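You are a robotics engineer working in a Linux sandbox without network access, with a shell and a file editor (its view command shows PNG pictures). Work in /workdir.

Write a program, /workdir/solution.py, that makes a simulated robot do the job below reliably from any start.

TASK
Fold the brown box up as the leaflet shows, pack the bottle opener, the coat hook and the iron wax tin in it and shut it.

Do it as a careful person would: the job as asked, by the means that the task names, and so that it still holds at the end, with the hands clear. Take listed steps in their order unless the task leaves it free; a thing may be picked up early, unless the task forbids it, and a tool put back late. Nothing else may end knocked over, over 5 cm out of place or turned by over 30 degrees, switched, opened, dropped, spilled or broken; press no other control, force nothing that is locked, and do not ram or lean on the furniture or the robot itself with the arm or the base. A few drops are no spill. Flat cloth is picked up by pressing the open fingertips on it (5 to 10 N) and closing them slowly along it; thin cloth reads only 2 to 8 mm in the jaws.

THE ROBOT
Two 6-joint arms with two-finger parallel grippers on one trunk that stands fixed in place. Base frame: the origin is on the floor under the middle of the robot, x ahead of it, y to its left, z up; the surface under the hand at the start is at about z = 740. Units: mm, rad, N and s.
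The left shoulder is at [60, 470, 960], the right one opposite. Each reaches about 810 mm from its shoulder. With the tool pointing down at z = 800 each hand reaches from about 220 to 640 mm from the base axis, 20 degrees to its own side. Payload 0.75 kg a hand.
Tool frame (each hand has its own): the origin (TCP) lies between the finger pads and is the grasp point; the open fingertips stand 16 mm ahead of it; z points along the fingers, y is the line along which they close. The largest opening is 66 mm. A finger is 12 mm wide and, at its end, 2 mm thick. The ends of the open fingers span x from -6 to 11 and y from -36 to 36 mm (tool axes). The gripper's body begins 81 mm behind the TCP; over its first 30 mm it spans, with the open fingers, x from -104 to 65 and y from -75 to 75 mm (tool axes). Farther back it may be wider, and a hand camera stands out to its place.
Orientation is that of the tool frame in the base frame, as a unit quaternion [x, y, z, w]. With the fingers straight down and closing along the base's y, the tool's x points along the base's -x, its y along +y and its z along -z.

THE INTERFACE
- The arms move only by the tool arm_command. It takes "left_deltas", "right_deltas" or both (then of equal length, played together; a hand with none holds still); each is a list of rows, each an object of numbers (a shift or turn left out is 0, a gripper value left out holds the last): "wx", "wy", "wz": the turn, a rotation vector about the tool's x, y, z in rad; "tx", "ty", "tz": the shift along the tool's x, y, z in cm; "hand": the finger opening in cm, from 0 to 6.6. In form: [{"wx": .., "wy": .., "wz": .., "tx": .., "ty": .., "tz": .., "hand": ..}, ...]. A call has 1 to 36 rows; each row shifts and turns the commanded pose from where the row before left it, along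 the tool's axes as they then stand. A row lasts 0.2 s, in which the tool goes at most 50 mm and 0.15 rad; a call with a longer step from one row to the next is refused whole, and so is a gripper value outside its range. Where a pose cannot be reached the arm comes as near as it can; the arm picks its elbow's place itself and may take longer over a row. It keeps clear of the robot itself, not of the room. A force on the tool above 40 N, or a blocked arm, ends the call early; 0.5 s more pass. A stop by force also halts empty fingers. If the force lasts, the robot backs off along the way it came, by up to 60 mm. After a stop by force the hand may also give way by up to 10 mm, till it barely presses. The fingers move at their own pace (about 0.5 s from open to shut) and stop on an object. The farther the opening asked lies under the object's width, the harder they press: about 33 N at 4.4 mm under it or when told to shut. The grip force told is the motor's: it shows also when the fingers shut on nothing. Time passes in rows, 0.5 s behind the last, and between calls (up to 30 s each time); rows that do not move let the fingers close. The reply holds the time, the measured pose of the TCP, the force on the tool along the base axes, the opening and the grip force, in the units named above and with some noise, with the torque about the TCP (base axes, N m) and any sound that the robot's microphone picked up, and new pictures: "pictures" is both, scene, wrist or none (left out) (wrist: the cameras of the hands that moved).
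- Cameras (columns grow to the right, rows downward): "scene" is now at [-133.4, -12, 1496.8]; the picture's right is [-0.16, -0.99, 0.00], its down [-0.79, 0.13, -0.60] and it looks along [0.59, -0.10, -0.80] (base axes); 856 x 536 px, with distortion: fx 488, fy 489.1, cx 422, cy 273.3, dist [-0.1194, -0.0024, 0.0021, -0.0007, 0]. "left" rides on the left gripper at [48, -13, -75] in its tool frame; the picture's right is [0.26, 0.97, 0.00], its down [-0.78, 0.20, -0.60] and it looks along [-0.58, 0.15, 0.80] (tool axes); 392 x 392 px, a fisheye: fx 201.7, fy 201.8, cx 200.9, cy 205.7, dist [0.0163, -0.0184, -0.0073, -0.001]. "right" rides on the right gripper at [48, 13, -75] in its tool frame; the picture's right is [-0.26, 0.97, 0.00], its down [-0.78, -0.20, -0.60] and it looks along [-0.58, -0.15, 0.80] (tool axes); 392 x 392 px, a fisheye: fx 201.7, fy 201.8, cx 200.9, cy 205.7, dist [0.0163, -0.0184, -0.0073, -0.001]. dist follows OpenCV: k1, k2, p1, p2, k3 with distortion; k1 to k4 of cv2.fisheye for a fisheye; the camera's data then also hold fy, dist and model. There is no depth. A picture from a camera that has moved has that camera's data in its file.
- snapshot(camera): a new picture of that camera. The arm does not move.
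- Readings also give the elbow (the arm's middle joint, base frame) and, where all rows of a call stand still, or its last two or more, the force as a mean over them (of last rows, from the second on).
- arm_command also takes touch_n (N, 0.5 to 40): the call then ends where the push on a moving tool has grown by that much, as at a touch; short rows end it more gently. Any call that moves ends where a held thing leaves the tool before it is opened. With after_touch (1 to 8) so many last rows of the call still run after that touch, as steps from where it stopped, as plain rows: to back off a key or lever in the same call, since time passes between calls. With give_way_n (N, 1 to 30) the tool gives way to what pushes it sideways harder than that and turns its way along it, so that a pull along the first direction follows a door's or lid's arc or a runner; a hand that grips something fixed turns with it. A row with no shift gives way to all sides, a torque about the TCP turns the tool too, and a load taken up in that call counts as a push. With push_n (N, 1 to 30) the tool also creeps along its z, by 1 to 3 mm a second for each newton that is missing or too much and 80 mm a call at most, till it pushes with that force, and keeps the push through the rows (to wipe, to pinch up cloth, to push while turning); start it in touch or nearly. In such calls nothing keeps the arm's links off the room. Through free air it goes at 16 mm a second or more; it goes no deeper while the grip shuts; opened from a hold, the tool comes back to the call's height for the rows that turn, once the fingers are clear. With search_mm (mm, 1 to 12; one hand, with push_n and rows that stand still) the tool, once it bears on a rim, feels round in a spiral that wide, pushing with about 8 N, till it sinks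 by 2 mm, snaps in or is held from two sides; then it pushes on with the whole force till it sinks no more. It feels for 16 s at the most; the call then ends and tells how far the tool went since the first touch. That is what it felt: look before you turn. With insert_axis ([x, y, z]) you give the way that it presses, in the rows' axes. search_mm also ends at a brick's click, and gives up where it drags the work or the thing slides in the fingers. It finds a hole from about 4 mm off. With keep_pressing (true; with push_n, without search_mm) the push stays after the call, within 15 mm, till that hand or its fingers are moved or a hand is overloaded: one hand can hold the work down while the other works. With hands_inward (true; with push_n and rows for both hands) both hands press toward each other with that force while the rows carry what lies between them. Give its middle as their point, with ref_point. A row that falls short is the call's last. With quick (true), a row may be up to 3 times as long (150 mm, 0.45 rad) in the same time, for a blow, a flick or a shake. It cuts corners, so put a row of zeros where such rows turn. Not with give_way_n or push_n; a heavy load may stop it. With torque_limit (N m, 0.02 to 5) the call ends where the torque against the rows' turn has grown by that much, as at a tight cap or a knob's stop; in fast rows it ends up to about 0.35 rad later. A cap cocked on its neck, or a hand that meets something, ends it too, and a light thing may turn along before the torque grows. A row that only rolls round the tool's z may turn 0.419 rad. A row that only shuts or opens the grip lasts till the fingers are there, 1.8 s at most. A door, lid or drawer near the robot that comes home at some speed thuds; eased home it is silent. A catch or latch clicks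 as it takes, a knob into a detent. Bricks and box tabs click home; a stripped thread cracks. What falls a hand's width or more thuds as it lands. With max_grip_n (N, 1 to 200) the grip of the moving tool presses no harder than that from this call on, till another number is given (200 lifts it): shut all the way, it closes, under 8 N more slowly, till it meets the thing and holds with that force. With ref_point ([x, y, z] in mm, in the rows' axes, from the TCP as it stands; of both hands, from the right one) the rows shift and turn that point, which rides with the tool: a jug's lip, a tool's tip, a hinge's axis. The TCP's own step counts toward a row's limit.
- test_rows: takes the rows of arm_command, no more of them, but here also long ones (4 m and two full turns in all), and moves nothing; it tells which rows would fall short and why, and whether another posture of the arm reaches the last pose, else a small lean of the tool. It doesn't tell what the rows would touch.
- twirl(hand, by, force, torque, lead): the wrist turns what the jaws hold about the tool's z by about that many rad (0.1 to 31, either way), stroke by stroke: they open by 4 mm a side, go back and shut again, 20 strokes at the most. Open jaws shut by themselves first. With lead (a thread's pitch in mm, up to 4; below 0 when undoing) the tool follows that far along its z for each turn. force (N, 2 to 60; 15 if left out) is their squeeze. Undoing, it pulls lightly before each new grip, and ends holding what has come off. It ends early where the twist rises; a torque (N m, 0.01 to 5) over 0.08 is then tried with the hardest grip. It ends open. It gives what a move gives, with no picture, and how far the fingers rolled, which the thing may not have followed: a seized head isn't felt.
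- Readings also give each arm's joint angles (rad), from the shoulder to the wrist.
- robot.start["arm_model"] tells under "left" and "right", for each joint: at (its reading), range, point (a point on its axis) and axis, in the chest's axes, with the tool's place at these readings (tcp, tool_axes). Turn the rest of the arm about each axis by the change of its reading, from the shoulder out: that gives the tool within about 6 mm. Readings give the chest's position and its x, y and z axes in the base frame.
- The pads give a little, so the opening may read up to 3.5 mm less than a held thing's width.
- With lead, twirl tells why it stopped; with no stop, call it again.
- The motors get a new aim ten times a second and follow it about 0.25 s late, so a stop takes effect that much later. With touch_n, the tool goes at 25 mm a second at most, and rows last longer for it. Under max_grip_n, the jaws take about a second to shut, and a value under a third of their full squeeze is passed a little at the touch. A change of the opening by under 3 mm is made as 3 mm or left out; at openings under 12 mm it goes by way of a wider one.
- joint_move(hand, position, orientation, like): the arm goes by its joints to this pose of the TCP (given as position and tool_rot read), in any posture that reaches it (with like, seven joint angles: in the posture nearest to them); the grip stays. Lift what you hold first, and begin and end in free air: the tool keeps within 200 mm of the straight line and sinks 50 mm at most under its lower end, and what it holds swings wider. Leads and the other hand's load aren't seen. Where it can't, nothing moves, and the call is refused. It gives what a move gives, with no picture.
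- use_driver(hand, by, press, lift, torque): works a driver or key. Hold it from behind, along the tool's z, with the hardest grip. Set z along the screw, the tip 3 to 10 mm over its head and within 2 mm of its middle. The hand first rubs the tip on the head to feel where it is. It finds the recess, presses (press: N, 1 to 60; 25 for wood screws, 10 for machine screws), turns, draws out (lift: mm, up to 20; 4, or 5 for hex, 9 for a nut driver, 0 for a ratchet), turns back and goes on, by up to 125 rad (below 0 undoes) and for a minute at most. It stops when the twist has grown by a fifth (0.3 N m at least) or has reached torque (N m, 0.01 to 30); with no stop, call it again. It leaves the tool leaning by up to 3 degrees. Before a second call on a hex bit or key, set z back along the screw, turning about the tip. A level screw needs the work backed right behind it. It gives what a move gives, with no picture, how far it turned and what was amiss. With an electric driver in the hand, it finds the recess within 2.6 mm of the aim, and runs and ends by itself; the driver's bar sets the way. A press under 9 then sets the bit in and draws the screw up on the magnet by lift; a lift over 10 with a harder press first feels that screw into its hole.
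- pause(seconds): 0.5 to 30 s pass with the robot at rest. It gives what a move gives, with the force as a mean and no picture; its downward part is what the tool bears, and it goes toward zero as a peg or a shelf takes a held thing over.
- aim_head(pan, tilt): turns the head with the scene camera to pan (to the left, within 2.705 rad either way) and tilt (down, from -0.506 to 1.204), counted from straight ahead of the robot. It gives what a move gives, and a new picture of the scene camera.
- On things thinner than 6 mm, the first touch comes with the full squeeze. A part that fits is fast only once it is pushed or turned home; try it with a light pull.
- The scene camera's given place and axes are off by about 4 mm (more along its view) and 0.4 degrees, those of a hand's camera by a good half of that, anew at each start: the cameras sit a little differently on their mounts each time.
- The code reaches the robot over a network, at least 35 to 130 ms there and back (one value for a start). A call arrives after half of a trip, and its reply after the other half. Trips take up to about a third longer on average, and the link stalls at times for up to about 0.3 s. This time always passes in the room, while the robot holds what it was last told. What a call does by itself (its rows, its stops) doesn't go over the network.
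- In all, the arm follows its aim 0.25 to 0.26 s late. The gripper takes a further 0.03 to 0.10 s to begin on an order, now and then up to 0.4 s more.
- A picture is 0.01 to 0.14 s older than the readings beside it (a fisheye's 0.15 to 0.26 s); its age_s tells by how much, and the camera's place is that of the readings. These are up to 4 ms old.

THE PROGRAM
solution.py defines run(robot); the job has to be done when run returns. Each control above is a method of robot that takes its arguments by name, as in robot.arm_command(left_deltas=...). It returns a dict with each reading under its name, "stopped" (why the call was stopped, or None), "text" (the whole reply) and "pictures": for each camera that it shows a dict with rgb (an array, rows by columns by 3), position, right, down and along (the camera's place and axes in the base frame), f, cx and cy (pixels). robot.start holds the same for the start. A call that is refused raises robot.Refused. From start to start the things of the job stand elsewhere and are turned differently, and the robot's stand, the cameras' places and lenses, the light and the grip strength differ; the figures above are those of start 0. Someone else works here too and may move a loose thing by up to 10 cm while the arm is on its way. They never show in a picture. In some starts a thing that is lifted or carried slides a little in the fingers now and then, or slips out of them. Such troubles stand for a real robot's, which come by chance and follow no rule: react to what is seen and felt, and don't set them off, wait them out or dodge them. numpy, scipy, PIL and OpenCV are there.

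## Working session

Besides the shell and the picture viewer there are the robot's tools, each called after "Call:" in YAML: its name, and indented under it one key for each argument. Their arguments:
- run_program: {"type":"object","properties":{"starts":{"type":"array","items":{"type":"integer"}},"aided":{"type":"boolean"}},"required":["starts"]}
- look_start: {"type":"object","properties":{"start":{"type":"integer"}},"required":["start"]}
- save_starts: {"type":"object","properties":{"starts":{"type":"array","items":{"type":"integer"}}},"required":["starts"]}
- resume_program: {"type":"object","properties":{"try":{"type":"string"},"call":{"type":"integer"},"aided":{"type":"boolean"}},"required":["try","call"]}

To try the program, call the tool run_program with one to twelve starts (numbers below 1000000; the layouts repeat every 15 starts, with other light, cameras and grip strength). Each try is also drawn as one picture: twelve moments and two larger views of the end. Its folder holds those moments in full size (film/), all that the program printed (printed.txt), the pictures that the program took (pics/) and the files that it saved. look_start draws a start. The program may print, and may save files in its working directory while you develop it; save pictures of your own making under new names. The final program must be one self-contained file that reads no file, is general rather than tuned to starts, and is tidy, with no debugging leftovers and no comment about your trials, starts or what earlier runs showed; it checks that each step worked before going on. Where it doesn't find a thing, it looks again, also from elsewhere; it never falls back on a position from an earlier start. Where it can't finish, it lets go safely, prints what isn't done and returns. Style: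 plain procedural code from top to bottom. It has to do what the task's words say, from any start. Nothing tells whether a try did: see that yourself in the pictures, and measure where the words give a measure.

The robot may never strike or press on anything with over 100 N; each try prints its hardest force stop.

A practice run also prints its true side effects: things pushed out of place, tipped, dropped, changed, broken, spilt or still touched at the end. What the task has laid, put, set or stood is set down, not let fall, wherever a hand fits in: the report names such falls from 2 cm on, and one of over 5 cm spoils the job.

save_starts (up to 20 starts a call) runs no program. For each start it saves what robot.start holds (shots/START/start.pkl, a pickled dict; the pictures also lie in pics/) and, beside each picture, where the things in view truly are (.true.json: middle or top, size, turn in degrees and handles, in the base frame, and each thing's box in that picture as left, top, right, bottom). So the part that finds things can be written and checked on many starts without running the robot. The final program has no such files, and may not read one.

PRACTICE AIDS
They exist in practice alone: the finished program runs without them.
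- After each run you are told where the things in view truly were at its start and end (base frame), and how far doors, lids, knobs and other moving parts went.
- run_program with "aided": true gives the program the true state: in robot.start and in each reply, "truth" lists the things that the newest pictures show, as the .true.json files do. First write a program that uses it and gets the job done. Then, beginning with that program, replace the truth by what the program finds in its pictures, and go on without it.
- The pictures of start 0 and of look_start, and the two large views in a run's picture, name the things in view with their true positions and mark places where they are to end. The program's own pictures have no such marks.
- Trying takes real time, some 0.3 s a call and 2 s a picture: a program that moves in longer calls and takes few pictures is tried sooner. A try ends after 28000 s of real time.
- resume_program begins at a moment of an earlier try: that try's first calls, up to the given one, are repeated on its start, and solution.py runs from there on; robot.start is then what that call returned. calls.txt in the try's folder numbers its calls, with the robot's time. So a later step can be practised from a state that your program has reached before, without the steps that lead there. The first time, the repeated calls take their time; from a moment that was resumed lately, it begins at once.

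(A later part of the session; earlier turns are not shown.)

```bash
cd /workdir; cat src/a_head.py src/b_arm.py src/c_box.py
```

```text
"""Fold the brown mailer box as its leaflet shows, pack the three things in it and shut it.

Lengths are in mm and angles in degrees, but joint angles in rad. The box's frame has its origin on the
table under the middle of the floor; u runs along the front wall, away from the robot, and v toward the lid.
"""
from contextlib import suppress
from types import SimpleNamespace

import cv2
import numpy as np
from scipy.ndimage import map_coordinates
from scipy.spatial.transform import Rotation

TABLE = 740.0
CARD = 3.0
DOWN = np.diag([-1.0, 1.0, -1.0])

job = SimpleNamespace()
box = SimpleNamespace()
left = SimpleNamespace(name="left", side=1)
right = SimpleNamespace(name="right", side=-1)


class Trouble(Exception):
    """A step did not work."""


class Stopped(Trouble):
    """The robot ended a move early."""


# ---------------------------------------------------------------- geometry

def vec(*numbers):
    return np.array(numbers, float)


def spin(axis, rad):
    c, s = np.cos(rad), np.sin(rad)
    i, j = (axis + 1) % 3, (axis + 2) % 3
    turn = np.eye(3)
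    turn[i, i] = turn[j, j] = c
    turn[j, i], turn[i, j] = s, -s
    return turn


def about_x(degrees):
    return spin(0, np.radians(degrees))


def about_y(degrees):
    return spin(1, np.radians(degrees))


def about_z(degrees):
    return spin(2, np.radians(degrees))


def turned(degrees):
    """The rotation with this rotation vector."""
    return cv2.Rodrigues(np.radians(np.asarray(degrees, float)))[0]


def turn_between(axes, other):
    """The rotation vector (rad) from one orientation to another, in the first one's axes."""
    return Rotation.from_matrix(axes.T @ other).as_rotvec()


def blend(axes, other, part):
    return axes @ cv2.Rodrigues(part * turn_between(axes, other))[0]


def leaning(turn, to_x=0.0, to_y=0.0):
    """Fingers down and turned about the vertical, then the hand's top leant toward y and toward x."""
    return about_y(to_x) @ about_x(-to_y) @ about_z(turn) @ DOWN


# ---------------------------------------------------------------- the arms

ELBOW = vec(59.55, 0, 300)
UPPER_ARM, FOREARM, WRIST = np.linalg.norm(ELBOW), 300.0, 200.0
KINK = np.arctan2(ELBOW[0], ELBOW[2])
TOOL_AXES = np.array([[0.0, 0, 1], [0, 1, 0], [-1, 0, 0]])
REACH = 597.0
STIFFNESS = vec(60, 265, 227, 15, 40, 10) * 1000     # N mm / rad
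OPEN = 66.0
# An arm's errors: six joint zeros, the shoulder's place and lean, its camera's place and turn.
ERROR_SPREAD = vec(1, 0.8, 0.8, 3, 3, 3, 4, 4, 3, 0.3, 0.3, 1.5, 1.5, 1.5, 0.25, 0.25, 0.25)


def press(newtons):
    return vec(0, 0, -newtons)


def shoulder(arm):
    return vec(60, 470 * arm.side, 960)


def chain(q):
    """From the shoulder: the tool's place and axes, and a point and the axis of each joint."""
    waist = spin(2, q[0])
    upper = waist @ spin(1, q[1])
    fore = upper @ spin(1, q[2] - np.pi / 2)
    rolled = fore @ spin(0, q[3])
    hand = rolled @ spin(1, q[4]) @ spin(0, q[5])
    elbow = upper @ ELBOW
    wrist = elbow + FOREARM * fore[:, 0]
    points = np.array([np.zeros(3), np.zeros(3), elbow, wrist, wrist, wrist])
    axes = np.array([waist[:, 2], waist[:, 1], waist[:, 1], fore[:, 0], rolled[:, 1], hand[:, 0]])
    return wrist + WRIST * hand[:, 0], hand @ TOOL_AXES, points, axes


def unchain(place, axes):
    """The joint angles for a tool's pose given from the shoulder."""
    wrist = place - WRIST * axes[:, 2]
    span = min(np.linalg.norm(wrist), UPPER_ARM + FOREARM - 0.01)
    waist = np.arctan2(wrist[1], wrist[0])
    elbow = KINK + np.arccos((span ** 2 - UPPER_ARM ** 2 - FOREARM ** 2) / (2 * UPPER_ARM * FOREARM))
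    lift = (np.arctan2(np.hypot(wrist[0], wrist[1]), wrist[2]) - KINK
            - np.arccos((span ** 2 + UPPER_ARM ** 2 - FOREARM ** 2) / (2 * UPPER_ARM * span)))
    m = (spin(2, waist) @ spin(1, lift + elbow - np.pi / 2)).T @ axes @ TOOL_AXES.T
    return vec(waist, lift, elbow, np.arctan2(m[1, 0], -m[2, 0]), np.arccos(np.clip(m[0, 0], -1, 1)),
               np.arctan2(m[0, 1], m[0, 2]))


def told_pose(arm, q):
    """The tool's pose as the robot reckons it."""
    place, axes = chain(q)[:2]
    return place + shoulder(arm), axes


def true_pose(arm, q):
    place, axes = chain(q + np.radians(arm.error[:6]))[:2]
    lean = turned([*arm.error[9:11], 0])
    return shoulder(arm) + arm.error[6:9] + lean @ place, lean @ axes


def joints_for(arm, place, axes):
    """The joint readings at which the tool truly has this pose, or None if the arm cannot take it."""
    lean = turned([*arm.error[9:11], 0])
    place, axes = lean.T @ (place - shoulder(arm) - arm.error[6:9]), lean.T @ axes
    q = unchain(place, axes) - np.radians(arm.error[:6])
    if np.linalg.norm(place - WRIST * axes[:, 2]) > REACH or abs(q[3]) > 2.2 or not 0.12 < q[4] < 2.15 or abs(q[5]) > 2.98:
        return None
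    return q


def read_joints(arm):
    axes = Rotation.from_quat(job.reply[arm.name + "_tool_rot"]).as_matrix()
    return unchain(job.reply[arm.name + "_position"] - shoulder(arm), axes)


def read_gap(arm):
    return job.reply[arm.name + "_finger_gap"]


def fingertip(finger, gap):
    """In the tool's frame, the inner edge of a finger's end (finger -1 or 1) or the point between them (0)."""
    return vec(2.5, finger * gap / 2, 16)


def read_tip(arm, finger):
    place, axes = true_pose(arm, read_joints(arm))
    return place + axes @ fingertip(finger, read_gap(arm))


def tip_drop(axes):
    """How far the lowest corner of a leaning finger's end lies under its middle."""
    return 5.5 * abs(axes[2, 0]) + 2 * abs(axes[2, 1])


def tip_height(arm, q, finger, gap):
    place, axes = true_pose(arm, q)
    return (place + axes @ fingertip(finger, gap))[2] - tip_drop(axes) - TABLE


def home(arm):
    """Take the arm to its resting pose, from which its commanded pose is known."""
    place = vec(330, 400 * arm.side, 1000)
    job.reply = job.robot.joint_move(hand=arm.name, position=place.tolist(), orientation=[0, 1, 0, 0])
    arm.command = place, DOWN
    arm.q = arm.aim = unchain(place - shoulder(arm), DOWN)
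    arm.way, arm.trim, arm.push = np.zeros(6), np.zeros(3), np.zeros(3)
    arm.gap = read_gap(arm)


def softness(q, way, push, tip):
    """How far beyond q the joints' command has to lie: for the arm's weight, its friction and the push."""
    place, axes, points, joint_axes = chain(q)
    torque = lambda at, force: np.cross(joint_axes, at - points) @ force
    load = (torque(place - 108 * axes[:, 2], press(1)) + torque(points[3], press(0.56))
            + torque(points[2], press(0.94)) * vec(0, 1, 0, 0, 0, 0)) / 1000
    sag = vec(0, -1.7, -1.8, 0, 1.7, 0) - vec(0, 21.4, 19.5, 88, 62, 0) * load
    play = vec(5.7, 2.5, 6.3, 2, 1.3, 5) + vec(0, 11.2, 2.9, 0, 0, 0) * np.abs(load)
    return (sag + play * way) / 1000 + torque(place + axes @ tip, push) / STIFFNESS


def rows_to(arm, q, push, tip):
    """Rows that bring the soft joints to q while the tool's point `tip` presses with the force `push`."""
    place, axes = chain(q)[:2]
    aim = unchain(place + arm.trim, axes)
    arm.way = np.clip(arm.way + (aim - arm.aim) / 0.0007, -1, 1)
    arm.q, arm.aim, arm.push = q, aim, push
    begin, end = arm.command, told_pose(arm, aim + softness(aim, arm.way, push, tip))
    count = 1 + int(max(np.linalg.norm(end[0] - begin[0]) / 49, np.linalg.norm(turn_between(begin[1], end[1])) / 0.147))
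    rows = []
    for part in np.arange(1, count + 1) / count:
        place, axes = begin[0] + part * (end[0] - begin[0]), blend(begin[1], end[1], part)
        step = *turn_between(arm.command[1], axes), *(arm.command[1].T @ (place - arm.command[0]) / 10)
        rows.append(dict(zip(("wx", "wy", "wz", "tx", "ty", "tz"), map(float, step))))
        arm.command = place, axes
    return rows


def note(reply):
    job.reply = reply
    job.clicks += reply["text"].count("click")


def wait(seconds):
    note(job.robot.pause(seconds=seconds))


def send(arm, rows, **options):
    for first in range(0, len(rows), 36):
        note(job.robot.arm_command(**{arm.name + "_deltas": rows[first:first + 36]}, **options))
        if "left the tool" in (job.reply["stopped"] or "") and len(rows) - first <= 36:
            # Something slid out from between the fingers. That cut the call short and reset both arms' commands.
            for each in (left, right):
                note(job.robot.joint_move(hand=each.name, position=each.command[0].tolist(),
                                          orientation=Rotation.from_matrix(each.command[1]).as_quat().tolist()))
            note(job.robot.arm_command(**{arm.name + "_deltas": [dict(hand=float(arm.gap) / 10), {}]}))
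        if job.reply["stopped"] or "measured one" in job.reply["text"] or "out of reach" in job.reply["text"]:
            raise Stopped(f"the {arm.name} arm was stopped on its way")


def send_both(left_rows, right_rows):
    count = max(len(left_rows), len(right_rows))
    send(left, (left_rows + [{}] * count)[:count], right_deltas=(right_rows + [{}] * count)[:count])


def learn_trim(arm):
    """After a move through free air: make up for a part of what the hand fell short."""
    short = chain(arm.q)[0] - chain(read_joints(arm))[0]
    arm.trim = arm.trim + 0.4 * np.clip(short, -3, 3)


def plan(arm, stops, finger=0, pace=10.0):
    """Rows that lead a fingertip in straight lines, `pace` mm to the row, through stops that give any of
    its place `at`, the tool's `axes`, the `gap` and the force `push`."""
    place, axes = true_pose(arm, arm.q)
    now = dict(at=place + axes @ fingertip(finger, arm.gap), axes=axes, gap=arm.gap, push=arm.push)
    poses = []
    for stop in stops:
        goal = {**now, **stop}
        count = 1 + int(max(np.linalg.norm(goal["at"] - now["at"]) / pace, abs(goal["gap"] - now["gap"]) / max(pace, 3.01),
                            np.linalg.norm(turn_between(now["axes"], goal["axes"])) / min(0.125, 0.014 * pace)))
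        for part in np.arange(1, count + 1) / count:
            at, gap, push = (now[key] + part * (goal[key] - now[key]) for key in ("at", "gap", "push"))
            axes = blend(now["axes"], goal["axes"], part)
            q = joints_for(arm, at - axes @ fingertip(finger, gap), axes)
            if q is None:
                raise Trouble(f"the {arm.name} hand cannot reach {at.round()}")
            poses.append((q, push, gap))
        now = goal
    rows, sent_gap = [], arm.gap
    for q, push, gap in poses:
        rows += rows_to(arm, q, push, fingertip(finger, gap))
    # The fingers are quicker than the arm, so they get their orders one row later.
    if now["gap"] != arm.gap:
        rows.append({})
    for row, (_, _, gap) in zip(rows[-len(poses):], poses):
        if gap != sent_gap and (min(abs(gap - now["gap"]), abs(gap - sent_gap)) >= 3 or gap == now["gap"]):
            row["hand"], sent_gap = float(gap) / 10, gap
    arm.gap = now["gap"]
    return rows


def move(arm, *stops, finger=0, pace=10.0, **options):
    send(arm, plan(arm, stops, finger, pace), **options)


def swing(arm, at, axes, gap=None, finger=0):
    """Go through free air by the joints."""
    gap = arm.gap if gap is None else gap
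    begin, end = arm.q, joints_for(arm, at - axes @ fingertip(finger, gap), axes)
    if end is None:
        raise Trouble(f"the {arm.name} hand cannot reach {at.round()}")
    poses = [chain(begin + part * (end - begin))[:2] for part in np.linspace(0, 1, 11)]
    count = 1 + int(10 * max(max(np.linalg.norm(b[0] - a[0]) / 42, np.linalg.norm(turn_between(a[1], b[1])) / 0.135)
                             for a, b in zip(poses, poses[1:])))
    rows = []
    for part in [*np.arange(1, count) / count, 1 - 0.3 / count, 1]:
        rows += rows_to(arm, begin + part * (end - begin), np.zeros(3), np.zeros(3))
    if gap != arm.gap:
        rows[0]["hand"], arm.gap = float(gap) / 10, gap
    send(arm, rows)
    learn_trim(arm)


def least_lean(arm, poses, least=0):
    """The least lean toward the arm's own side at which it reaches all of poses(lean), each (fingertips' place, axes)."""
    for lean in range(least, 42, 2):
        if all(joints_for(arm, at - axes @ fingertip(0, 0) + vec(3, -5 * arm.side, 0), axes) is not None
               for at, axes in poses(lean * arm.side)):
            return lean * arm.side
    raise Trouble(f"the box is out of the {arm.name} hand's reach")


def rise(arm, by, **stop):
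    place, axes = true_pose(arm, arm.q)
    move(arm, dict(at=place + axes @ fingertip(0, 0) - by * axes[:, 2], push=np.zeros(3), **stop), pace=30)


def park(arm):
    at = vec(330, 400 * arm.side, 984)
    if np.linalg.norm(read_tip(arm, 0) - at) > 40:
        swing(arm, at, DOWN, OPEN)


def withdraw():
    """Set down what is being carried, let go, draw both hands back and take them to their resting poses."""
    if job.carrying:
        rows = int(np.clip((read_tip(right, 0)[2] - TABLE) / 5, 1, 36))
        note(job.robot.arm_command(right_deltas=[dict(tz=0.5)] * rows, touch_n=15))
        job.carrying = False
    for arm in (right, left):
        height = job.reply[arm.name + "_position"][2] - TABLE
        back = [dict(tz=-2.5)] * int(np.clip((170 - height) / 25, 0, 5))
        note(job.robot.arm_command(**{arm.name + "_deltas": [dict(hand=min(read_gap(arm) + 24, OPEN) / 10), {}, {}] + back}))
    for arm in (right, left):
        home(arm)

# ---------------------------------------------------------------- the box

HALF_LENGTH, HALF_WIDTH, WALL = 91.5, 76.6, 49.0
EAR_CREASE, WING_CREASE = 73.3, 87.0
LID_CREASE, FLAP_CREASE, TOP_CREASE, INNER_CREASE = 125.5, 268.5, -125.6, -132.4
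SIDE_END, INNER_END, WING_END, FLAP_END = 140.0, -177.7, 126.8, 307.7


def make_panels():
    """For each panel: its parent, a point on its crease and the way across it, and its outline on the flat blank."""
    def both_halves(points):
        return points + [(-u, v) for u, v in points[::-1]]

    panels = {
        "floor": (None, None, None, both_halves([(HALF_LENGTH, -HALF_WIDTH), (HALF_LENGTH, HALF_WIDTH)])),
        "front": ("floor", (0, -HALF_WIDTH), (0, -1), both_halves([(HALF_LENGTH, TOP_CREASE), (HALF_LENGTH, -HALF_WIDTH)])),
        "top": ("front", (0, TOP_CREASE), (0, -1), both_halves([(88, INNER_CREASE), (88, TOP_CREASE)])),
        "inner": ("top", (0, INNER_CREASE), (0, -1),
                  both_halves([(31.5, INNER_END), (33, -180.5), (67, -180.5), (68.5, INNER_END), (86, INNER_END), (88, INNER_CREASE)])),
        "back": ("floor", (0, HALF_WIDTH), (0, 1), both_halves([(HALF_LENGTH, HALF_WIDTH), (HALF_LENGTH, LID_CREASE)])),
        "lid": ("back", (0, LID_CREASE), (0, 1), both_halves([(WING_CREASE, LID_CREASE), (WING_CREASE, FLAP_CREASE)])),
        "flap": ("lid", (0, FLAP_CREASE), (0, 1), both_halves([(81, FLAP_CREASE), (70, FLAP_END)])),
    }
    for name, s in (("near", -1), ("far", 1)):
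        side = [(HALF_LENGTH, -EAR_CREASE), (SIDE_END, -EAR_CREASE), (SIDE_END, EAR_CREASE), (HALF_LENGTH, EAR_CREASE)]
        ear = [(94.7, EAR_CREASE), (137.8, EAR_CREASE), (137.8, 110.5), (127.3, 130.3), (94.7, 130.3)]
        wing = [(WING_CREASE, 130), (105, 141.7), (118, 158.5), (WING_END, 177), (WING_END, 246.7), (WING_CREASE, 260)]
        panels[name] = "floor", (s * HALF_LENGTH, 0), (s, 0), [(s * u, v) for u, v in side]
        panels[name + " wing"] = "lid", (s * WING_CREASE, 0), (s, 0), [(s * u, v) for u, v in wing]
        for end, t in (("front", -1), ("back", 1)):
            panels[f"{name} {end} ear"] = name, (0, t * EAR_CREASE), (0, t), [(s * u, t * v) for u, v in ear]
    return panels


def make_rims():
    """Points along the panels' outlines: the panel's number, the point, the way along, and whether it is a corner."""
    rows = []
    for number, (*_, outline) in enumerate(PANELS.values()):
        corners = np.array(outline, float)
        for a, b in zip(corners, np.roll(corners, -1, 0)):
            length = np.linalg.norm(b - a)
            for s in [0, *np.linspace(3, length - 3, max(0, int(length / 4) - 1))]:
                rows.append((number, *(a + (b - a) * s / length), *((b - a) / length), s == 0))
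    rows = np.array(rows)
    return rows[:, 0].astype(int), rows[:, 1:3], rows[:, 3:5], rows[:, 5] > 0


PANELS = make_panels()
NUMBER = {name: number for number, name in enumerate(PANELS)}
RIM_PANEL, RIM_POINT, RIM_WAY, RIM_CORNER = make_rims()


def panel_frames(folds):
    """Axes and origins that take the flat blank's points to where its panels stand."""
    axes, origins = [about_z(box.pose[2])], [vec(box.pose[0], box.pose[1], TABLE)]
    for (parent, crease, across, _), fold in zip(list(PANELS.values())[1:], folds[1:]):
        pivot, turn = vec(*crease, CARD / 2), turned(fold * vec(across[1], -across[0], 0))
        origins.append(origins[NUMBER[parent]] + axes[NUMBER[parent]] @ (pivot - turn @ pivot))
        axes.append(axes[NUMBER[parent]] @ turn)
    return np.array(axes), np.array(origins)


def rim_points():
    """The outlines' points on the card's outer and inner face, and their ways, in the base frame."""
    axes, origins = panel_frames(box.folds)
    axes = axes[RIM_PANEL]
    outer = origins[RIM_PANEL] + np.einsum("nij,nj->ni", axes[:, :, :2], RIM_POINT)
    return np.stack([outer, outer + CARD * axes[:, :, 2]]), np.einsum("nij,nj->ni", axes[:, :, :2], RIM_WAY)


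def on_box(u, v, z):
    return vec(box.pose[0], box.pose[1], TABLE) + about_z(box.pose[2]) @ vec(u, v, z)


def box_axes(turn, to_u=0.0, to_v=0.0):
    return about_z(box.pose[2]) @ leaning(turn, to_u, to_v)


def on_panel(name, u, v, off, folds):
    """Where a point of the flat blank lies, `off` mm off the card's outer face, with these creases folded anew."""
    axes, origins = panel_frames([folds.get(panel, fold) for panel, fold in zip(PANELS, box.folds)])
    return origins[NUMBER[name]] + axes[NUMBER[name]] @ vec(u, v, -off)


def fold_of(name):
    return box.folds[NUMBER[name]]


def set_folds(folds):
    for name, fold in folds.items():
        box.folds[NUMBER[name]] = fold
```

```bash
cd /workdir; cat src/d_see.py src/e_prep.py
```

```text
# ---------------------------------------------------------------- seeing

SCENE_SPREAD = vec(5, 5, 8, 0.5, 0.5, 0.5)


def make_view(picture, arm=None):
    """A picture with its camera, and maps of where it shows card and where the blue table."""
    smooth = cv2.GaussianBlur(picture["rgb"].astype(np.float32), (0, 0), 0.6)
    tone = (smooth[..., 0] - smooth[..., 2]) / (smooth[..., 0] + smooth[..., 2] + 20)
    bright = smooth.mean(2)
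    return SimpleNamespace(
        arm=arm, q=read_joints(arm) if arm else None, rgb=smooth, tone=tone, bright=bright, card=(tone > 0.06) & (bright > 50),
        table=tone < -0.06 + 0.085 * np.clip((bright - 70) / 70, 0, 1),
        place=np.array(picture["position"], float), axes=np.array([picture[k] for k in ("right", "down", "along")], float).T,
        focal=vec(picture["f"], picture["fy"]), middle=vec(picture["cx"], picture["cy"]), lens=picture["dist"])


def snapshot(arm=None):
    name = arm.name if arm else "scene"
    return make_view(job.robot.snapshot(camera=name)["pictures"][name], arm)


def look_from(arm, at, axes):
    swing(arm, at, axes, OPEN)
    wait(0.5)
    return snapshot(arm)


def camera(view):
    """Where the view's camera truly was."""
    place, axes, error = view.place, view.axes, job.scene_error
    if view.arm:
        (told_place, told_axes), (tool_place, tool_axes) = told_pose(view.arm, view.q), true_pose(view.arm, view.q)
        turn = tool_axes @ told_axes.T
        place, axes, error = tool_place + turn @ (place - told_place), turn @ axes, view.arm.error[11:]
    return place + axes @ error[:3], axes @ turned(error[3:])


def project(view, points):
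    place, axes = camera(view)
    local, k = (points - place) @ axes, view.lens
    if view.arm:
        radius = np.linalg.norm(local[..., :2], axis=-1, keepdims=True) + 1e-9
        angle = np.minimum(np.arctan2(radius, local[..., 2:]), 1.3)
        flat = local[..., :2] / radius * angle * np.polyval([k[3], k[2], k[1], k[0], 1], angle ** 2)
    else:
        x, y = local[..., 0] / local[..., 2], local[..., 1] / local[..., 2]
        r2 = np.minimum(x * x + y * y, 2.0)
        gain = np.polyval([k[4], k[1], k[0], 1], r2)
        flat = np.stack([x * gain + 2 * k[2] * x * y + k[3] * (r2 + 2 * x * x),
                         y * gain + 2 * k[3] * x * y + k[2] * (r2 + 2 * y * y)], -1)
    return flat * view.focal + view.middle


def sample(image, pixels, order=0):
    return map_coordinates(image.astype(np.float32, copy=False), [pixels[..., 1], pixels[..., 0]], order=order)


def silhouette(view):
    """The part of the picture that the box should cover."""
    mask, pixels = np.zeros(view.tone.shape, np.uint8), project(view, rim_points()[0])
    for number in range(len(PANELS)):
        outer, inner = np.round(16 * pixels[:, RIM_PANEL == number]).astype(np.int32)
        for face in (outer, inner, (outer + inner) // 2):
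            cv2.fillPoly(mask, [face.copy()], 1, shift=4)
    return mask


def match_rims(view, reach):
    """Where the box's silhouette meets the table, within `reach` pixels of where it should:
    the outline's points (face and number), the pixels found and the ways out of the box."""
    points, ways = rim_points()
    pixels = project(view, points)
    along = project(view, points[0] + ways) - pixels[0]
    out = along[:, ::-1] * vec(1, -1) / (np.linalg.norm(along, axis=1, keepdims=True) + 1e-9)
    mask, middle = silhouette(view), pixels.mean(0)
    clear = 2.5 + np.abs(((pixels[1] - middle) * out).sum(1, keepdims=True))
    ahead, behind = sample(mask, middle + clear * out), sample(mask, middle - clear * out)
    number = np.nonzero((ahead != behind) & ~RIM_CORNER & (np.linalg.norm(along, axis=1) > 0.15))[0]
    out = (out * (behind - ahead)[:, None])[number]
    face = (((pixels[1] - pixels[0])[number] * out).sum(1) > 0).astype(int)
    steps = np.arange(-reach - 3, reach + 3.1, 0.5)
    line = pixels[face, number][:, None] + steps[:, None] * out[:, None]
    tone = sample(view.tone, line, 1)
    fall, steps = tone[:, 4:-6] - tone[:, 6:-4], steps[5:-5]
    edge = (tone[:, :-10] > 0.05) & (tone[:, :-10] - tone[:, 10:] > 0.09) & (sample(view.table, line[:, 10:]) > 0)
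    best = np.argmax(edge * fall * (1 - 0.5 * np.abs(steps) / (reach + 1)), 1)
    rows = np.nonzero((best > 0) & (best < len(steps) - 1))[0]
    before, peak, after = (fall[rows, best[rows] + k] for k in (-1, 0, 1))
    shift = steps[best[rows]] + 0.5 * np.clip(0.5 * (before - after) / np.minimum(before - 2 * peak + after, -1e-6), -1, 1)
    return (face[rows], number[rows]), pixels[face, number][rows] + shift[:, None] * out[rows], out[rows]


def fit(views, unknowns, reaches, touches=()):
    """Adjust the unknowns, each (array, index, spread), till the box's silhouette fits the views and the
    touches, each (arm, joints, finger, gap), lie on the card. Gives the number of outline points that fit."""
    spread = vec(*(unknown[2] for unknown in unknowns))
    change = np.zeros(len(unknowns))

    def misses():
        points = rim_points()[0]
        return np.concatenate([[tip_height(*touch) - CARD for touch in touches]] +
                              [((project(view, points[which]) - found) * out).sum(1)
                               for view, (which, found, out) in zip(views, matches)])

    for reach in reaches:
        matches = [match_rims(view, reach) for view in views]
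        miss, slopes = misses(), []
        for array, index, _ in unknowns:
            array[index] += 0.01
            slopes.append((misses() - miss) / 0.01)
            array[index] -= 0.01
        slopes, step, scale = np.array(slopes), np.zeros(len(unknowns)), 0.2 + 0.15 * reach
        for _ in range(4):
            weight = 1 / (scale ** 2 + (miss + step @ slopes) ** 2) / 6
            weight[:len(touches)] = 8
            weighted = slopes * weight
            step = -np.linalg.solve(weighted @ slopes.T + np.diag(spread ** -2), weighted @ miss + change / spread ** 2)
        change += step
        for (array, index, _), by in zip(unknowns, step):
            array[index] += by
    return int((np.abs(misses()) < 0.8).sum())


def unknown(array, spreads):
    return [(array, index, spread) for index, spread in enumerate(spreads)]


def from_above(view, image, step, height, area):
    """The picture laid on a level area (least and most x, least and most y), with rows along x, and each cell's place."""
    x, y = np.meshgrid(np.arange(*area[:2], step), np.arange(*area[2:], step), indexing="ij")
    places = np.stack([x, y, np.full(x.shape, height)], -1)
    return sample(image, project(view, places), 1), places


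def around(place, by):
    return place[0] - by, place[0] + by, place[1] - by, place[1] + by


def search_box(view):
    """Try the box's silhouette, turned every way, all over the table in the head's picture."""
    step, size, guess = 4.0, 81, box.pose[:2].copy()
    likeness, places = from_above(view, view.card.astype(np.float32) - view.table, step, TABLE, (60, 820, -360, 700))
    likeness = cv2.copyMakeBorder(likeness, size, size - 1, size, size - 1, cv2.BORDER_CONSTANT)
    matches = []
    for turn in range(-75, 76, 3):
        box.pose[:] = *guess, turn
        shape = from_above(view, silhouette(view), step, TABLE, around(guess - 0.01, step * size - 0.1))[0]
        margin = cv2.dilate(shape, np.ones((9, 9), np.uint8)) - shape
        score = cv2.matchTemplate(likeness, shape - margin, cv2.TM_CCORR) / (shape.sum() + margin.sum())
        matches.append((score.max(), *places[np.unravel_index(score.argmax(), score.shape)][:2], turn))
    box.pose[:] = max(matches)[1:]


def scan_fold(views, name):
    """Take the angle of a crease at which the box's silhouette covers the most card and the least table."""
    scores = []
    for angle in range(0, 121, 4):
        set_folds({name: angle})
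        masks = [silhouette(view) > 0 for view in views]
        scores.append(sum(view.card[mask].sum() - view.table[mask].sum() for view, mask in zip(views, masks)))
    set_folds({name: 4 * np.argmax(scores)})


def locate(*arms, folds=()):
    """Measure anew, from the head and these hands, where the box stands and how far the named creases are folded."""
    wait(0.5)
    views, before, fits = [snapshot()] + [snapshot(arm) for arm in arms], box.folds.copy(), []
    for again in (False, True):
        if again:
            box.folds[:] = before
            search_box(views[0])
        count = fit(views, unknown(box.pose, (10, 10, 5)), (14, 9, 6, 4, 3, 2))
        if folds:
            for name in folds:
                scan_fold(views, name)
            count = fit(views, unknown(box.pose, (5, 5, 3)) + [(box.folds, NUMBER[name], 5) for name in folds], (5, 4, 3, 2))
        mask = silhouette(views[0]) > 0
        table, card = views[0].table[mask].mean(), views[0].card[mask].mean()
        dev("seen", count, f"{table:.3f} {card:.2f}", box.pose, *(f"{name}:{fold_of(name):.1f}" for name in folds))
        keep("seen", (views, box.pose, box.folds))
        if table < 0.1 and card > 0.25:
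            fits.append((count, tuple(box.pose), tuple(box.folds)))
            if table < 0.022 and count > 70:
                break
    if not fits:
        box.folds[:] = before
        raise Trouble("the box is not to be seen")
    _, box.pose[:], box.folds[:] = max(fits)
    return views

# ---------------------------------------------------------------- getting ready

HEAD_AIMS = [(0.05, 0.98), (0.3, 0.9), (-0.2, 0.9)]
# Poses over the blank for the left hand (mirrored for the right): x, y, height, turn, lean toward x and y.
SURVEY = [(340, 160, 120, 80, 0, 8), (400, 110, 100, 20, -18, 20), (330, 40, 80, -40, 15, 10), (400, 200, 90, -90, 12, -10),
          (390, 60, 120, -140, -15, 26), (350, 130, 70, -190, 0, 0), (420, 150, 60, -100, -25, 6)]


def find_blank():
    """Clear the head's view and aim it, here and there if need be, till it sees the blank."""
    for arm in (left, right):
        home(arm)
    for pan, tilt in HEAD_AIMS:
        note(job.robot.aim_head(pan=pan, tilt=tilt))
        view = snapshot()
        place, axes = camera(view)
        # The blank's shape is drawn as the middle of the picture would show it, and sought all over the table.
        box.pose[:2] = (place + axes[:, 2] * (TABLE - place[2]) / axes[2, 2])[:2]
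        search_box(view)
        with suppress(Trouble):
            locate()
            return
    raise Trouble("the blank is not to be seen")


def touch_card(arm, at, axes, finger):
    """Feel for the card with one fingertip."""
    swing(arm, at + vec(0, 0, 40), axes, OPEN, finger)
    move(arm, dict(at=at + vec(0, 0, 12)), finger=finger)
    learn_trim(arm)
    for height in range(8, -14, -2):
        move(arm, dict(at=at + vec(0, 0, height)), finger=finger, pace=1.5)
        if read_tip(arm, finger)[2] - at[2] - height > 3:
            touch = arm, read_joints(arm), finger, read_gap(arm)
            rise(arm, 50)
            return touch
    raise Trouble(f"the {arm.name} hand does not feel the blank")


def check_unmoved():
    before = box.pose.copy()
    locate()
    if np.abs(box.pose - before).max() > 8:
        raise Trouble("the blank has been moved")


def survey(arm):
    """Learn where the hand truly is, from its camera's views of the flat blank and a touch."""
    arm.error[:] = 0
    views = locate()
    for x, y, height, turn, to_x, to_y in SURVEY:
        at = vec(x, y if arm is left else 90 - 0.7 * y, TABLE + height)
        pose = lambda lean: [(at, leaning(turn * arm.side, to_x, lean))]
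        views.append(look_from(arm, *pose(least_lean(arm, pose, to_y))[0]))
    rise(arm, 40)
    check_unmoved()
    unknowns = unknown(arm.error, ERROR_SPREAD)
    if arm is left:
        unknowns += unknown(box.pose, (10, 10, 3)) + unknown(job.scene_error, SCENE_SPREAD)
    fit(views, unknowns, (30, 30, 22, 15, 10, 6, 4, 3, 2))
    at = on_box(-50, 50 if arm is left else -150, CARD)
    pose = lambda lean: [(at, box_axes(-90 * arm.side, 8, lean))]
    touch = touch_card(arm, *pose(least_lean(arm, pose))[0], arm.side)
    park(arm)
    dev("touch", f"{tip_height(*touch):.1f}")
    count = fit(views, unknowns, (4, 3, 2, 2), [touch])
    dev("survey", f"{tip_height(*touch):.1f}", arm.error, box.pose, count)
    keep("survey_" + arm.name, (views, touch))
    check_unmoved()
    if count < 400:
        raise Trouble(f"the {arm.name} hand's pictures do not fit the blank")


def hold_down(arm, u, v, turn, least, force=18, height=CARD, poses=()):
    """Press the fingertips on card that lies level. Gives their places for these further poses of the box."""
    way = [vec(x, y, TABLE) + about_z(yaw) @ vec(u, v, height) for x, y, yaw in (box.pose, *poses)]
    axes = leaning(turn, 0, least_lean(arm, lambda lean: [(at, leaning(turn, 0, lean)) for at in way], least))
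    way = [at + vec(0, 0, tip_drop(axes)) for at in way]
    swing(arm, way[0] + vec(0, 0, 90), axes, 4.0)
    move(arm, dict(at=way[0] + vec(0, 0, 12)), pace=20)
    learn_trim(arm)
    move(arm, dict(at=way[0]), dict(push=press(force)), pace=4)
    return way


def let_up(arm):
    move(arm, dict(at=read_tip(arm, 0) + vec(0, 0, 4), push=press(0)))
    rise(arm, 90)


def drag_blank(goal):
    """Press both hands on the flat blank, and slide it."""
    poses = np.linspace(box.pose, goal, 35)[1:]
    park(right)
    ways = hold_down(left, 0, 150, 90, 0, 10, poses=poses), hold_down(right, 0, -150, -90, 10, 10, poses=poses)
    send_both(*(plan(arm, [dict(at=at, push=press(10) + 3 * (at - before) / np.linalg.norm(at - before))
                           for before, at in zip(way, way[1:])], pace=40) for arm, way in zip((left, right), ways)))
    box.pose[:] = goal
    let_up(right)
    park(right)
    let_up(left)


def carry_box(goal):
    """Take the box by its near side, and slide it."""
    def grip(fold):
        return dict(at=on_panel("near", -HALF_LENGTH - 26, 0, -CARD / 2, dict(near=fold)), axes=box_axes(-90))

    begin = grip(fold_of("near"))
    park(right)
    swing(left, begin["at"] + vec(0, 0, 75), begin["axes"], 44.0)
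    move(left, begin, pace=20)
    learn_trim(left)
    move(left, dict(gap=0.0), max_grip_n=15)
    box.pose[:] = goal
    move(left, grip(90), pace=12)
    move(left, dict(gap=24.0))
    rise(left, 75)


def place_box(x, y, slack=12):
    """See that the box stands square at this place."""
    for attempt in range(5):
        miss = vec(x, y, 0) - box.pose
        if np.linalg.norm(miss[:2]) < slack + 2 * attempt and abs(miss[2]) < (slack + 2 * attempt) / 3.5:
            return
        slide = drag_blank if fold_of("near") < 65 else carry_box
        slide(vec(x, y, 0) + 0.6 * (attempt > 1) * np.clip(miss, (-15, -15, -5), (15, 15, 5)))
        locate(left)
    raise Trouble("the box does not slide to its place")
```

```bash
cd /workdir; cat src/f_fold.py src/g_shut.py
```

```text
# ---------------------------------------------------------------- folding

def curl(name, along, length, stage):
    """Pin the level card inside a crease with one left finger, take the edge beyond the crease with the other one and
    roll the hand. Stage 0 lifts the panel, 1 squeezes it right over, 2 lays it flat."""
    _, crease, (du, dv), _ = PANELS[name]
    pin, turn, fold = -(du + dv), -90 * abs(du), fold_of(name)
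    roll, force = (36 if name == "top" else 47, 43, 34)[stage], 18 if du < 0 else 22
    inset = length + 6 if stage == 2 else min(62 - length * np.cos(np.radians(max(fold - 6, 0))), 28 if fold > 70 else 22)
    at = on_box(crease[0] - inset * du + along * abs(dv), crease[1] - inset * dv + along * abs(du), CARD)
    inward, axis = about_z(box.pose[2]) @ vec(-du, -dv, 0), about_z(box.pose[2]) @ vec(dv, -du, 0)

    def rolled(angle, lean):
        return turned(axis * angle) @ box_axes(turn, -abs(lean * dv), lean * abs(du))

    def roll_hand(*stops, **options):
        left.gap = read_gap(left)
        move(left, *(dict(at=at, axes=rolled(angle, lean), **stop) for angle, stop in stops), finger=pin, **options)

    lean = least_lean(left, lambda lean: [(at - rolled(angle, lean) @ vec(0, 33 * pin, 0), rolled(angle, lean)) for angle in (-6, roll + 5)])
    at[2] += 5.5 * np.sin(np.radians(abs(lean)))
    print('CURL', name, f'inset {inset:.0f} stage {stage} fold {fold:.0f} lean {lean}')
    swing(left, at + vec(0, 0, 85) - 5 * inward, rolled(5, lean), OPEN, pin)
    move(left, dict(at=at + vec(0, 0, 8) - 5 * inward, axes=rolled(-1, lean)), finger=pin, pace=20)
    learn_trim(left)
    move(left, dict(at=at + vec(0, 0, 4)), finger=pin, pace=4)
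    DEV.quiet, DEV.all = False, True
    move(left, dict(at=at), dict(push=press(20) + 2 * inward * (stage > 0)), finger=pin, pace=4)
    if stage == 0:
        # A flat panel's edge is only as high as the card is thick: the outer finger is lowered till the table bears it.
        torques = []
        for angle in np.arange(-1.6, -5.5, -0.4 if fold < 15 else -4):
            move(left, dict(at=at, axes=rolled(angle, lean)), finger=pin)
            torques.append(axis @ job.reply["left_ft_torque"])
            if torques[-1] - min(torques[-3:]) > 0.22 and read_tip(left, pin)[2] - read_tip(left, -pin)[2] > 2:
                break
        print('   tips', read_tip(left, pin)[2] - TABLE, read_tip(left, -pin)[2] - TABLE, f'{angle:.1f}/{torques[-1] - min(torques[-3:]):.2f}')
        # The fingers close no farther than the roll needs, lest the inner one slide into the crease.
        send(left, [dict(hand=(length + 2 + inset / 4 - max(fold, 0) / 6) / 10)] + [{}] * 4, max_grip_n=11)
        at += inward * min((read_tip(left, pin) - at) @ inward + 4, 0)
        roll_hand((angle + 1.5, dict(push=press(force + 3) + inward)), pace=1)
        roll_hand((14, {}), (roll, dict(push=press(force) + inward)), pace=6)
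    elif stage == 1:
        send(left, [dict(hand=(inset + 18) / 10)] + [{}] * 5, max_grip_n=6)
        roll_hand((roll / 2, {}), pace=4)
        roll_hand((roll, dict(push=press(force - 6) + 2 * inward)), pace=4)
        before, least = OPEN + 3, max(inset - 15, 7.5)
        while least + 3 < read_gap(left) < before - 2:
            before = read_gap(left)
            roll_hand((roll, dict(gap=max(before - 9, least))), max_grip_n=10)
        if name in ("near", "far") and inset < 25 and read_gap(left) < 24:
            roll_hand((roll + 5, dict(gap=2.0)), max_grip_n=20)
    else:
        roll_hand(*((angle, dict(gap=gap)) for angle, gap in ((14, 60), (29, 52), (34, 41), (31, 29), (17, 21))), pace=4, max_grip_n=15)
    wait((4, 8, 1.5)[stage])
    dev("held")
    DEV.quiet, DEV.all = True, False
    # The crease can clamp a leaning fingertip, so the hand is rolled upright before it leaves the card.
    left.gap = read_gap(left)
    move(left, dict(at=at, push=press(7)), dict(gap=OPEN), dict(axes=rolled(1, lean), push=press(4)),
         dict(at=at + vec(0, 0, 8), push=press(0)), finger=pin, pace=7, max_grip_n=15)
    rise(left, 90)


def fold_over(name, along, length, goal, place):
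    """With the box at this place, curl a panel in strokes till it stays folded by `goal` degrees."""
    for stroke in range(12):
        if fold_of(name) < goal:
            locate(left, folds=[name])
        fold = fold_of(name)
        if fold >= goal - max(stroke - 5, 0) * (goal > 50):
            return
        place_box(*place, 28 if stroke else 14)
        curl(name, along + 4 * ((stroke + 1) % 3 - 1), length, int(fold > 30 and goal > 50) + int(fold > 62 and "wing" in name))
    raise Trouble(f"the {name} panel does not stay folded")


def check_held(name):
    if read_gap(left) < 1.2:
        raise Trouble(f"the {name} is not between the fingers")


def fold_ear(s, t, furthest):
    """Take an ear between the fingers, turn it in far beyond square and let it set."""
    side = "far" if s > 0 else "near"
    name = f"{side} {'back' if t > 0 else 'front'} ear"
    tilt, rest = 90, 0.63 * (furthest - 10)
    if fold_of(name) >= rest:
        return

    def pose(angle, tilt, lean):
        at = on_panel(name, s * (HALF_LENGTH + 30), t * (EAR_CREASE + 42), -CARD / 2, {name: angle, side: tilt})
        return at, box_axes(s * t * (angle - 90), 0, lean)

    def reached(angle, tilt):
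        return dict(zip(("at", "axes"), pose(angle, tilt, least_lean(left, lambda lean: [pose(angle, tilt, lean)]))))

    # Folding a side may have bent its ears back. An ear that is missed is sought at another angle next time.
    guess = fold_of(name) - 10
    set_folds({name: (guess + 10) % 160 - 40})
    begin = reached(guess, fold_of(side))
    way = [reached(angle, tilt) for angle in np.linspace(guess, furthest, 11)]
    swing(left, begin["at"] - 60 * begin["axes"][:, 2], begin["axes"], 62.0)
    move(left, begin, pace=20)
    learn_trim(left)
    move(left, dict(gap=0.0), max_grip_n=12)
    check_held(name)
    move(left, *way, pace=9)
    wait(7)
    dev("ear", read_gap(left))
    check_held(name)
    move(left, *(reached(angle, 90) for angle in np.linspace(furthest, rest, 6)[1:]), pace=9)
    move(left, dict(gap=20.0))
    rise(left, 60)
    set_folds({name: rest})


def reach_in(arm, at, axes, gap, finger, back):
    """Bring a fingertip down beside its place, `back` mm (box axes) from it, and then to it."""
    before = at + about_z(box.pose[2]) @ vec(*back)
    swing(arm, before + vec(0, 0, 85), axes, gap, finger)
    move(arm, dict(at=before + vec(0, 0, 8)), finger=finger, pace=20)
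    learn_trim(arm)
    move(arm, dict(at=before), dict(at=at), finger=finger, pace=4)


def roll_front():
    """Push the front wall upright, roll the inner wall over the ears with the upper finger and squeeze the two together."""
    def straddle(v, height, inner_v, inner_height, force):
        span = vec(inner_v - v, inner_height - height)
        roll = np.degrees(np.arctan2(span[1], span[0]))
        return dict(at=on_box(0, v, height), axes=box_axes(0, lean * max(1 - roll / 45, 0), -roll), gap=np.linalg.norm(span),
                    push=press(force) + about_z(box.pose[2]) @ vec(0, 1, 0))

    lean = least_lean(right, lambda lean: [(on_box(0, 12 - HALF_WIDTH, 15), box_axes(0, lean, 0))])
    begin = straddle(-165, 27, -140, 76, 0)
    reach_in(right, begin["at"], begin["axes"], begin["gap"], -1, (0, -30, 0))
    move(right, *(straddle(*stop) for stop in ((-150, 27, -125, 79, 0), (-130, 27, -105, 85, 0), (-108, 29, -84, 88, 0),
                                              (-92, 29, -66, 86, 0.3), (-85, 28, -51, 78, 0.6))), finger=-1, pace=4, max_grip_n=20)
    for stop in ((-83, 28, -42, 67, 1), (-81.5, 27, -38, 53, 1.5), (-80.5, 25, -37, 39, 2.5), (-80, 22, -40, 29, 3), (-79.5, 18, -45.5, 21, 3),
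                 (-79, 15, -54, 15, 3)):
        move(right, straddle(*stop), finger=-1, pace=4)
        if read_tip(right, 1)[2] > TABLE + stop[3] + 28:
            raise Trouble("the inner wall is caught on the ears")
    move(right, dict(gap=4), max_grip_n=40)
    # Rocking the hand walks the tabs over the floor to their slots.
    for stroke, roll in enumerate((6, -3) * 5):
        right.gap = read_gap(right)
        if right.gap < 9.5 and stroke > 1:
            break
        move(right, dict(at=on_box(0, -HALF_WIDTH - 2.5, 15), axes=box_axes(0, lean, -roll), push=press(1)), finger=-1, pace=4)
    # The grip is eased, and the inner finger strokes the tabs down into the slots.
    move(right, dict(at=on_box(0, -HALF_WIDTH - 2.5, 15), axes=box_axes(0, lean, 0), push=press(1)), finger=-1, pace=4)
    wait(2)
    send(right, [dict(hand=0)] + [{}] * 6, max_grip_n=8)
    move(right, dict(at=on_box(0, -HALF_WIDTH - 2.5, 10), push=press(8)), finger=-1, pace=2)
    move(right, dict(at=on_box(0, -HALF_WIDTH - 2.5, 6), push=press(12)), finger=-1, pace=2)
    dev("held")
    right.gap = read_gap(right)
    move(right, dict(push=press(0)), dict(gap=min(right.gap + 18, OPEN)), max_grip_n=20)
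    rise(right, 80)


def fold_sides():
    fold_over("near", 10, 48.5, 87, (392, 190))
    fold_over("far", 10, 48.5, 87, (365, 215))


def fold_ears():
    """The front and rear wall can only rise past ears that stay square by themselves."""
    locate(left)
    place_box(372, 115)
    for s in (1, -1):
        hold_down(right, -45 * s, -168, -90, 30)
        fold_ear(s, -1, 148)
        fold_ear(s, 1, 158)
        let_up(right)
    park(right)


def raise_front():
    """Curl the inner wall's edge off the table, slide a finger under it and stand the whole wall up."""
    job.clicks = 0
    fold_over("top", 5, 52, 11, (365, 170))
    place_box(365, 170, 28)
    hold_down(left, 0, 30, 90, 30)
    way = [on_box(0, -155, 12), on_box(0, -140, 26)] + [on_panel("front", 0, -HALF_WIDTH - 58, 0, dict(front=angle)) for angle in range(40, 91, 10)]
    DEV.quiet, DEV.all = False, True
    reach_in(right, on_box(0, -166, 3.5), box_axes(0, 0, -45), OPEN, -1, (0, -26, 0))
    for at in way:
        move(right, dict(at=at, push=about_z(box.pose[2]) @ vec(0, 1.2, 0)), finger=-1, pace=5)
    wait(5)
    DEV.quiet, DEV.all = True, False
    move(right, *(dict(at=at, push=press(0)) for at in way[:1:-1]), finger=-1)
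    rise(right, 80)
    park(right)
    let_up(left)
    set_folds(dict(front=50))
    locate(left, folds=["front"])
    if fold_of("front") < 30:
        set_folds(dict(top=0))
        raise Trouble("the front wall does not stay up")


def lock_front():
    """The wall is locked once its tabs have clicked and it stands by itself."""
    locate(left)
    place_box(368, 100)
    hold_down(left, 0, 42, 90, 30)
    DEV.quiet, DEV.all = False, True
    roll_front()
    DEV.quiet, DEV.all = True, False
    park(right)
    let_up(left)
    set_folds({"front": 90, "top": 82, "inner": 97, "near": 89, "far": 89, "near front ear": 90, "far front ear": 90})
    locate(left, folds=["front"])
    if fold_of("front") < 80:
        set_folds(dict(front=52, top=52, inner=60))
        job.clicks = 0
        raise Trouble("the front wall does not stand")
    set_folds(dict(front=90))
    for u in (0, -50, 50):
        if job.clicks < 2:
            DEV.quiet, DEV.all = False, True
            hold_down(left, u, -70.5, 90, 4, 22, WALL + 3.5)
            wait(2)
            let_up(left)
            DEV.quiet, DEV.all = True, False
    if job.clicks < 2:
        raise Trouble("the front wall's tabs are not home")


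def fold_wings():
    fold_over("near wing", 212, 39.8, 89, (385, 70))
    fold_over("far wing", 212, 39.8, 89, (367, 55))


def bend_lid(name, grip, stops):
    """With the floor held down, take a panel of the lid where grip(folds of rear wall, lid and flap) says, and lead it
    through stops, each these folds and the seconds they are held for. The last one is where the lid should stay."""
    locate(left, folds=["back"])
    place_box(365, 90)
    park(left)
    hold_down(right, 0, 18, -90, 36, 15)
    folds = fold_of("back"), fold_of("lid"), max(fold_of("flap"), 40 - fold_of("back"))
    begin = grip(*folds)
    swing(left, begin["at"] - 70 * begin["axes"][:, 2], begin["axes"], 56.0)
    move(left, begin, pace=20)
    learn_trim(left)
    DEV.quiet, DEV.all = False, True
    move(left, dict(gap=0.0), max_grip_n=15)
    check_held(name)
    for *goal, seconds in stops:
        move(left, *(grip(*between) for between in np.linspace(folds, goal, 7)[1:]), pace=12)
        wait(seconds)
        dev("held")
        check_held(name)
        folds = goal
    move(left, dict(gap=30.0, push=press(0)))
    rise(left, 70)
    DEV.quiet, DEV.all = True, False
    park(left)
    let_up(right)
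    park(right)
    set_folds(dict(back=folds[0], lid=0, flap=folds[2]))
    locate(folds=["back"])
    if fold_of("back") < folds[0] - 13:
        raise Trouble("the rear wall does not stay up")


def tilt_lid():
    """Lift the lid by a wing till the flap stays clear of the table."""
    def grip(back, lid, _):
        return dict(at=on_panel("near wing", -WING_CREASE - 22, 212, -CARD / 2, dict(back=back, lid=lid)),
                    axes=box_axes(-90, 0, 35 - back - lid), push=vec(0, 0, back / 40))

    bend_lid("near wing", grip, [(48, 4, 0, 3), (24, 0, 0, 0.5)])


def raise_lid():
    """Fold the flap and lift the lid by it till the rear wall stands. The flap's spring is what will keep the lid shut,
    so it is left half folded."""
    def grip(back, lid, flap):
        return dict(at=on_panel("flap", 0, FLAP_CREASE + 18, -CARD / 2, dict(back=back, lid=lid, flap=flap)),
                    axes=box_axes(0, 0, 90 - back - lid - flap) @ about_y(-12), push=vec(0, 0, back / 36))

    bend_lid("flap", grip, [(18, 8, 102, 5), (72, 28, 38, 6), (38, 12, 57, 0.5)])


def shut_lid():
    """The left hand backs the rear wall and tips the lid over; the right one steadies the box, then tucks the flap in."""
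    locate(folds=["back", "lid"])
    place_box(*PACKING_PLACE)
    park(left)
    forward = about_z(box.pose[2]) @ vec(0, -1, 0)
    DEV.quiet = False
    reach_in(right, on_box(0, -HALF_WIDTH - 6, 38), box_axes(-90, 0, -40), 50.0, 0, (0, -12, 0))
    swing(left, on_box(0, 280, 170), box_axes(0, 0, 70), OPEN, 1)
    move(left, dict(at=on_box(0, 270, 35)), dict(at=on_box(0, 220, 35)), finger=1, pace=25)
    learn_trim(left)
    heel = on_box(0, HALF_WIDTH + 2, 35)
    for v in (160, 120, 100):
        move(left, dict(at=on_box(0, v, 35)), finger=1, pace=8)
    move(left, dict(at=heel, push=2.5 * forward), finger=1, pace=8)
    for roll in (62, 54, 46, 38):
        move(left, dict(at=heel, axes=box_axes(0, 0, roll), push=1.5 * forward + press(1.5)), finger=1, pace=4)
    move(left, dict(push=press(1.5)), finger=1)
    move(right, dict(at=on_box(0, -118, 41)), dict(at=on_box(0, -118, 125)), dict(at=on_box(0, -85, 128)), pace=15)
    learn_trim(right)
    for lid, flap in ((63, 60), (63, 75), (63, 90), (64, 102), (67, 107), (70, 108), (73, 108), (76, 107), (79, 104), (82, 100)):
        folds = dict(back=90, lid=lid, flap=flap)
        at, force = on_panel("flap", 0, FLAP_CREASE + 22, 4.2, folds), 0.062 * (flap - 50)
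        inward = (on_panel("flap", 0, FLAP_CREASE + 22, 3.2, folds) - at) * force
        send_both(plan(left, [dict(at=heel, axes=box_axes(0, 0, 38 - (lid - 63) / 1.15), push=press(1.5) + (0.5 + force) * forward)], 1, 4),
                  plan(right, [dict(at=vec(*at[:2], max(at[2] - 3.5, TABLE + 58)), push=inward)], 0, 6))
    move(left, dict(push=press(1.5) + forward), finger=1)
    move(right, dict(at=on_box(0, -90, 62), push=press(0)), dict(at=on_box(0, -90, 95)), dict(at=on_box(0, -52, 95)), pace=15)
    move(right, dict(at=on_box(0, -52, 56)), dict(push=press(8)), pace=4)
    move(left, dict(at=heel + vec(0, 0, 8) - 10 * forward, push=press(0)), finger=1)
    rise(left, 90)
    park(left)
    wait(8)
    let_up(right)
    park(right)
    set_folds(dict(back=88, lid=93, flap=86))
    wait(5)
    locate(folds=["lid"])
    if fold_of("lid") < 85:
        set_folds(dict(back=48, lid=52, flap=55))
        raise Trouble("the lid does not stay shut")
```

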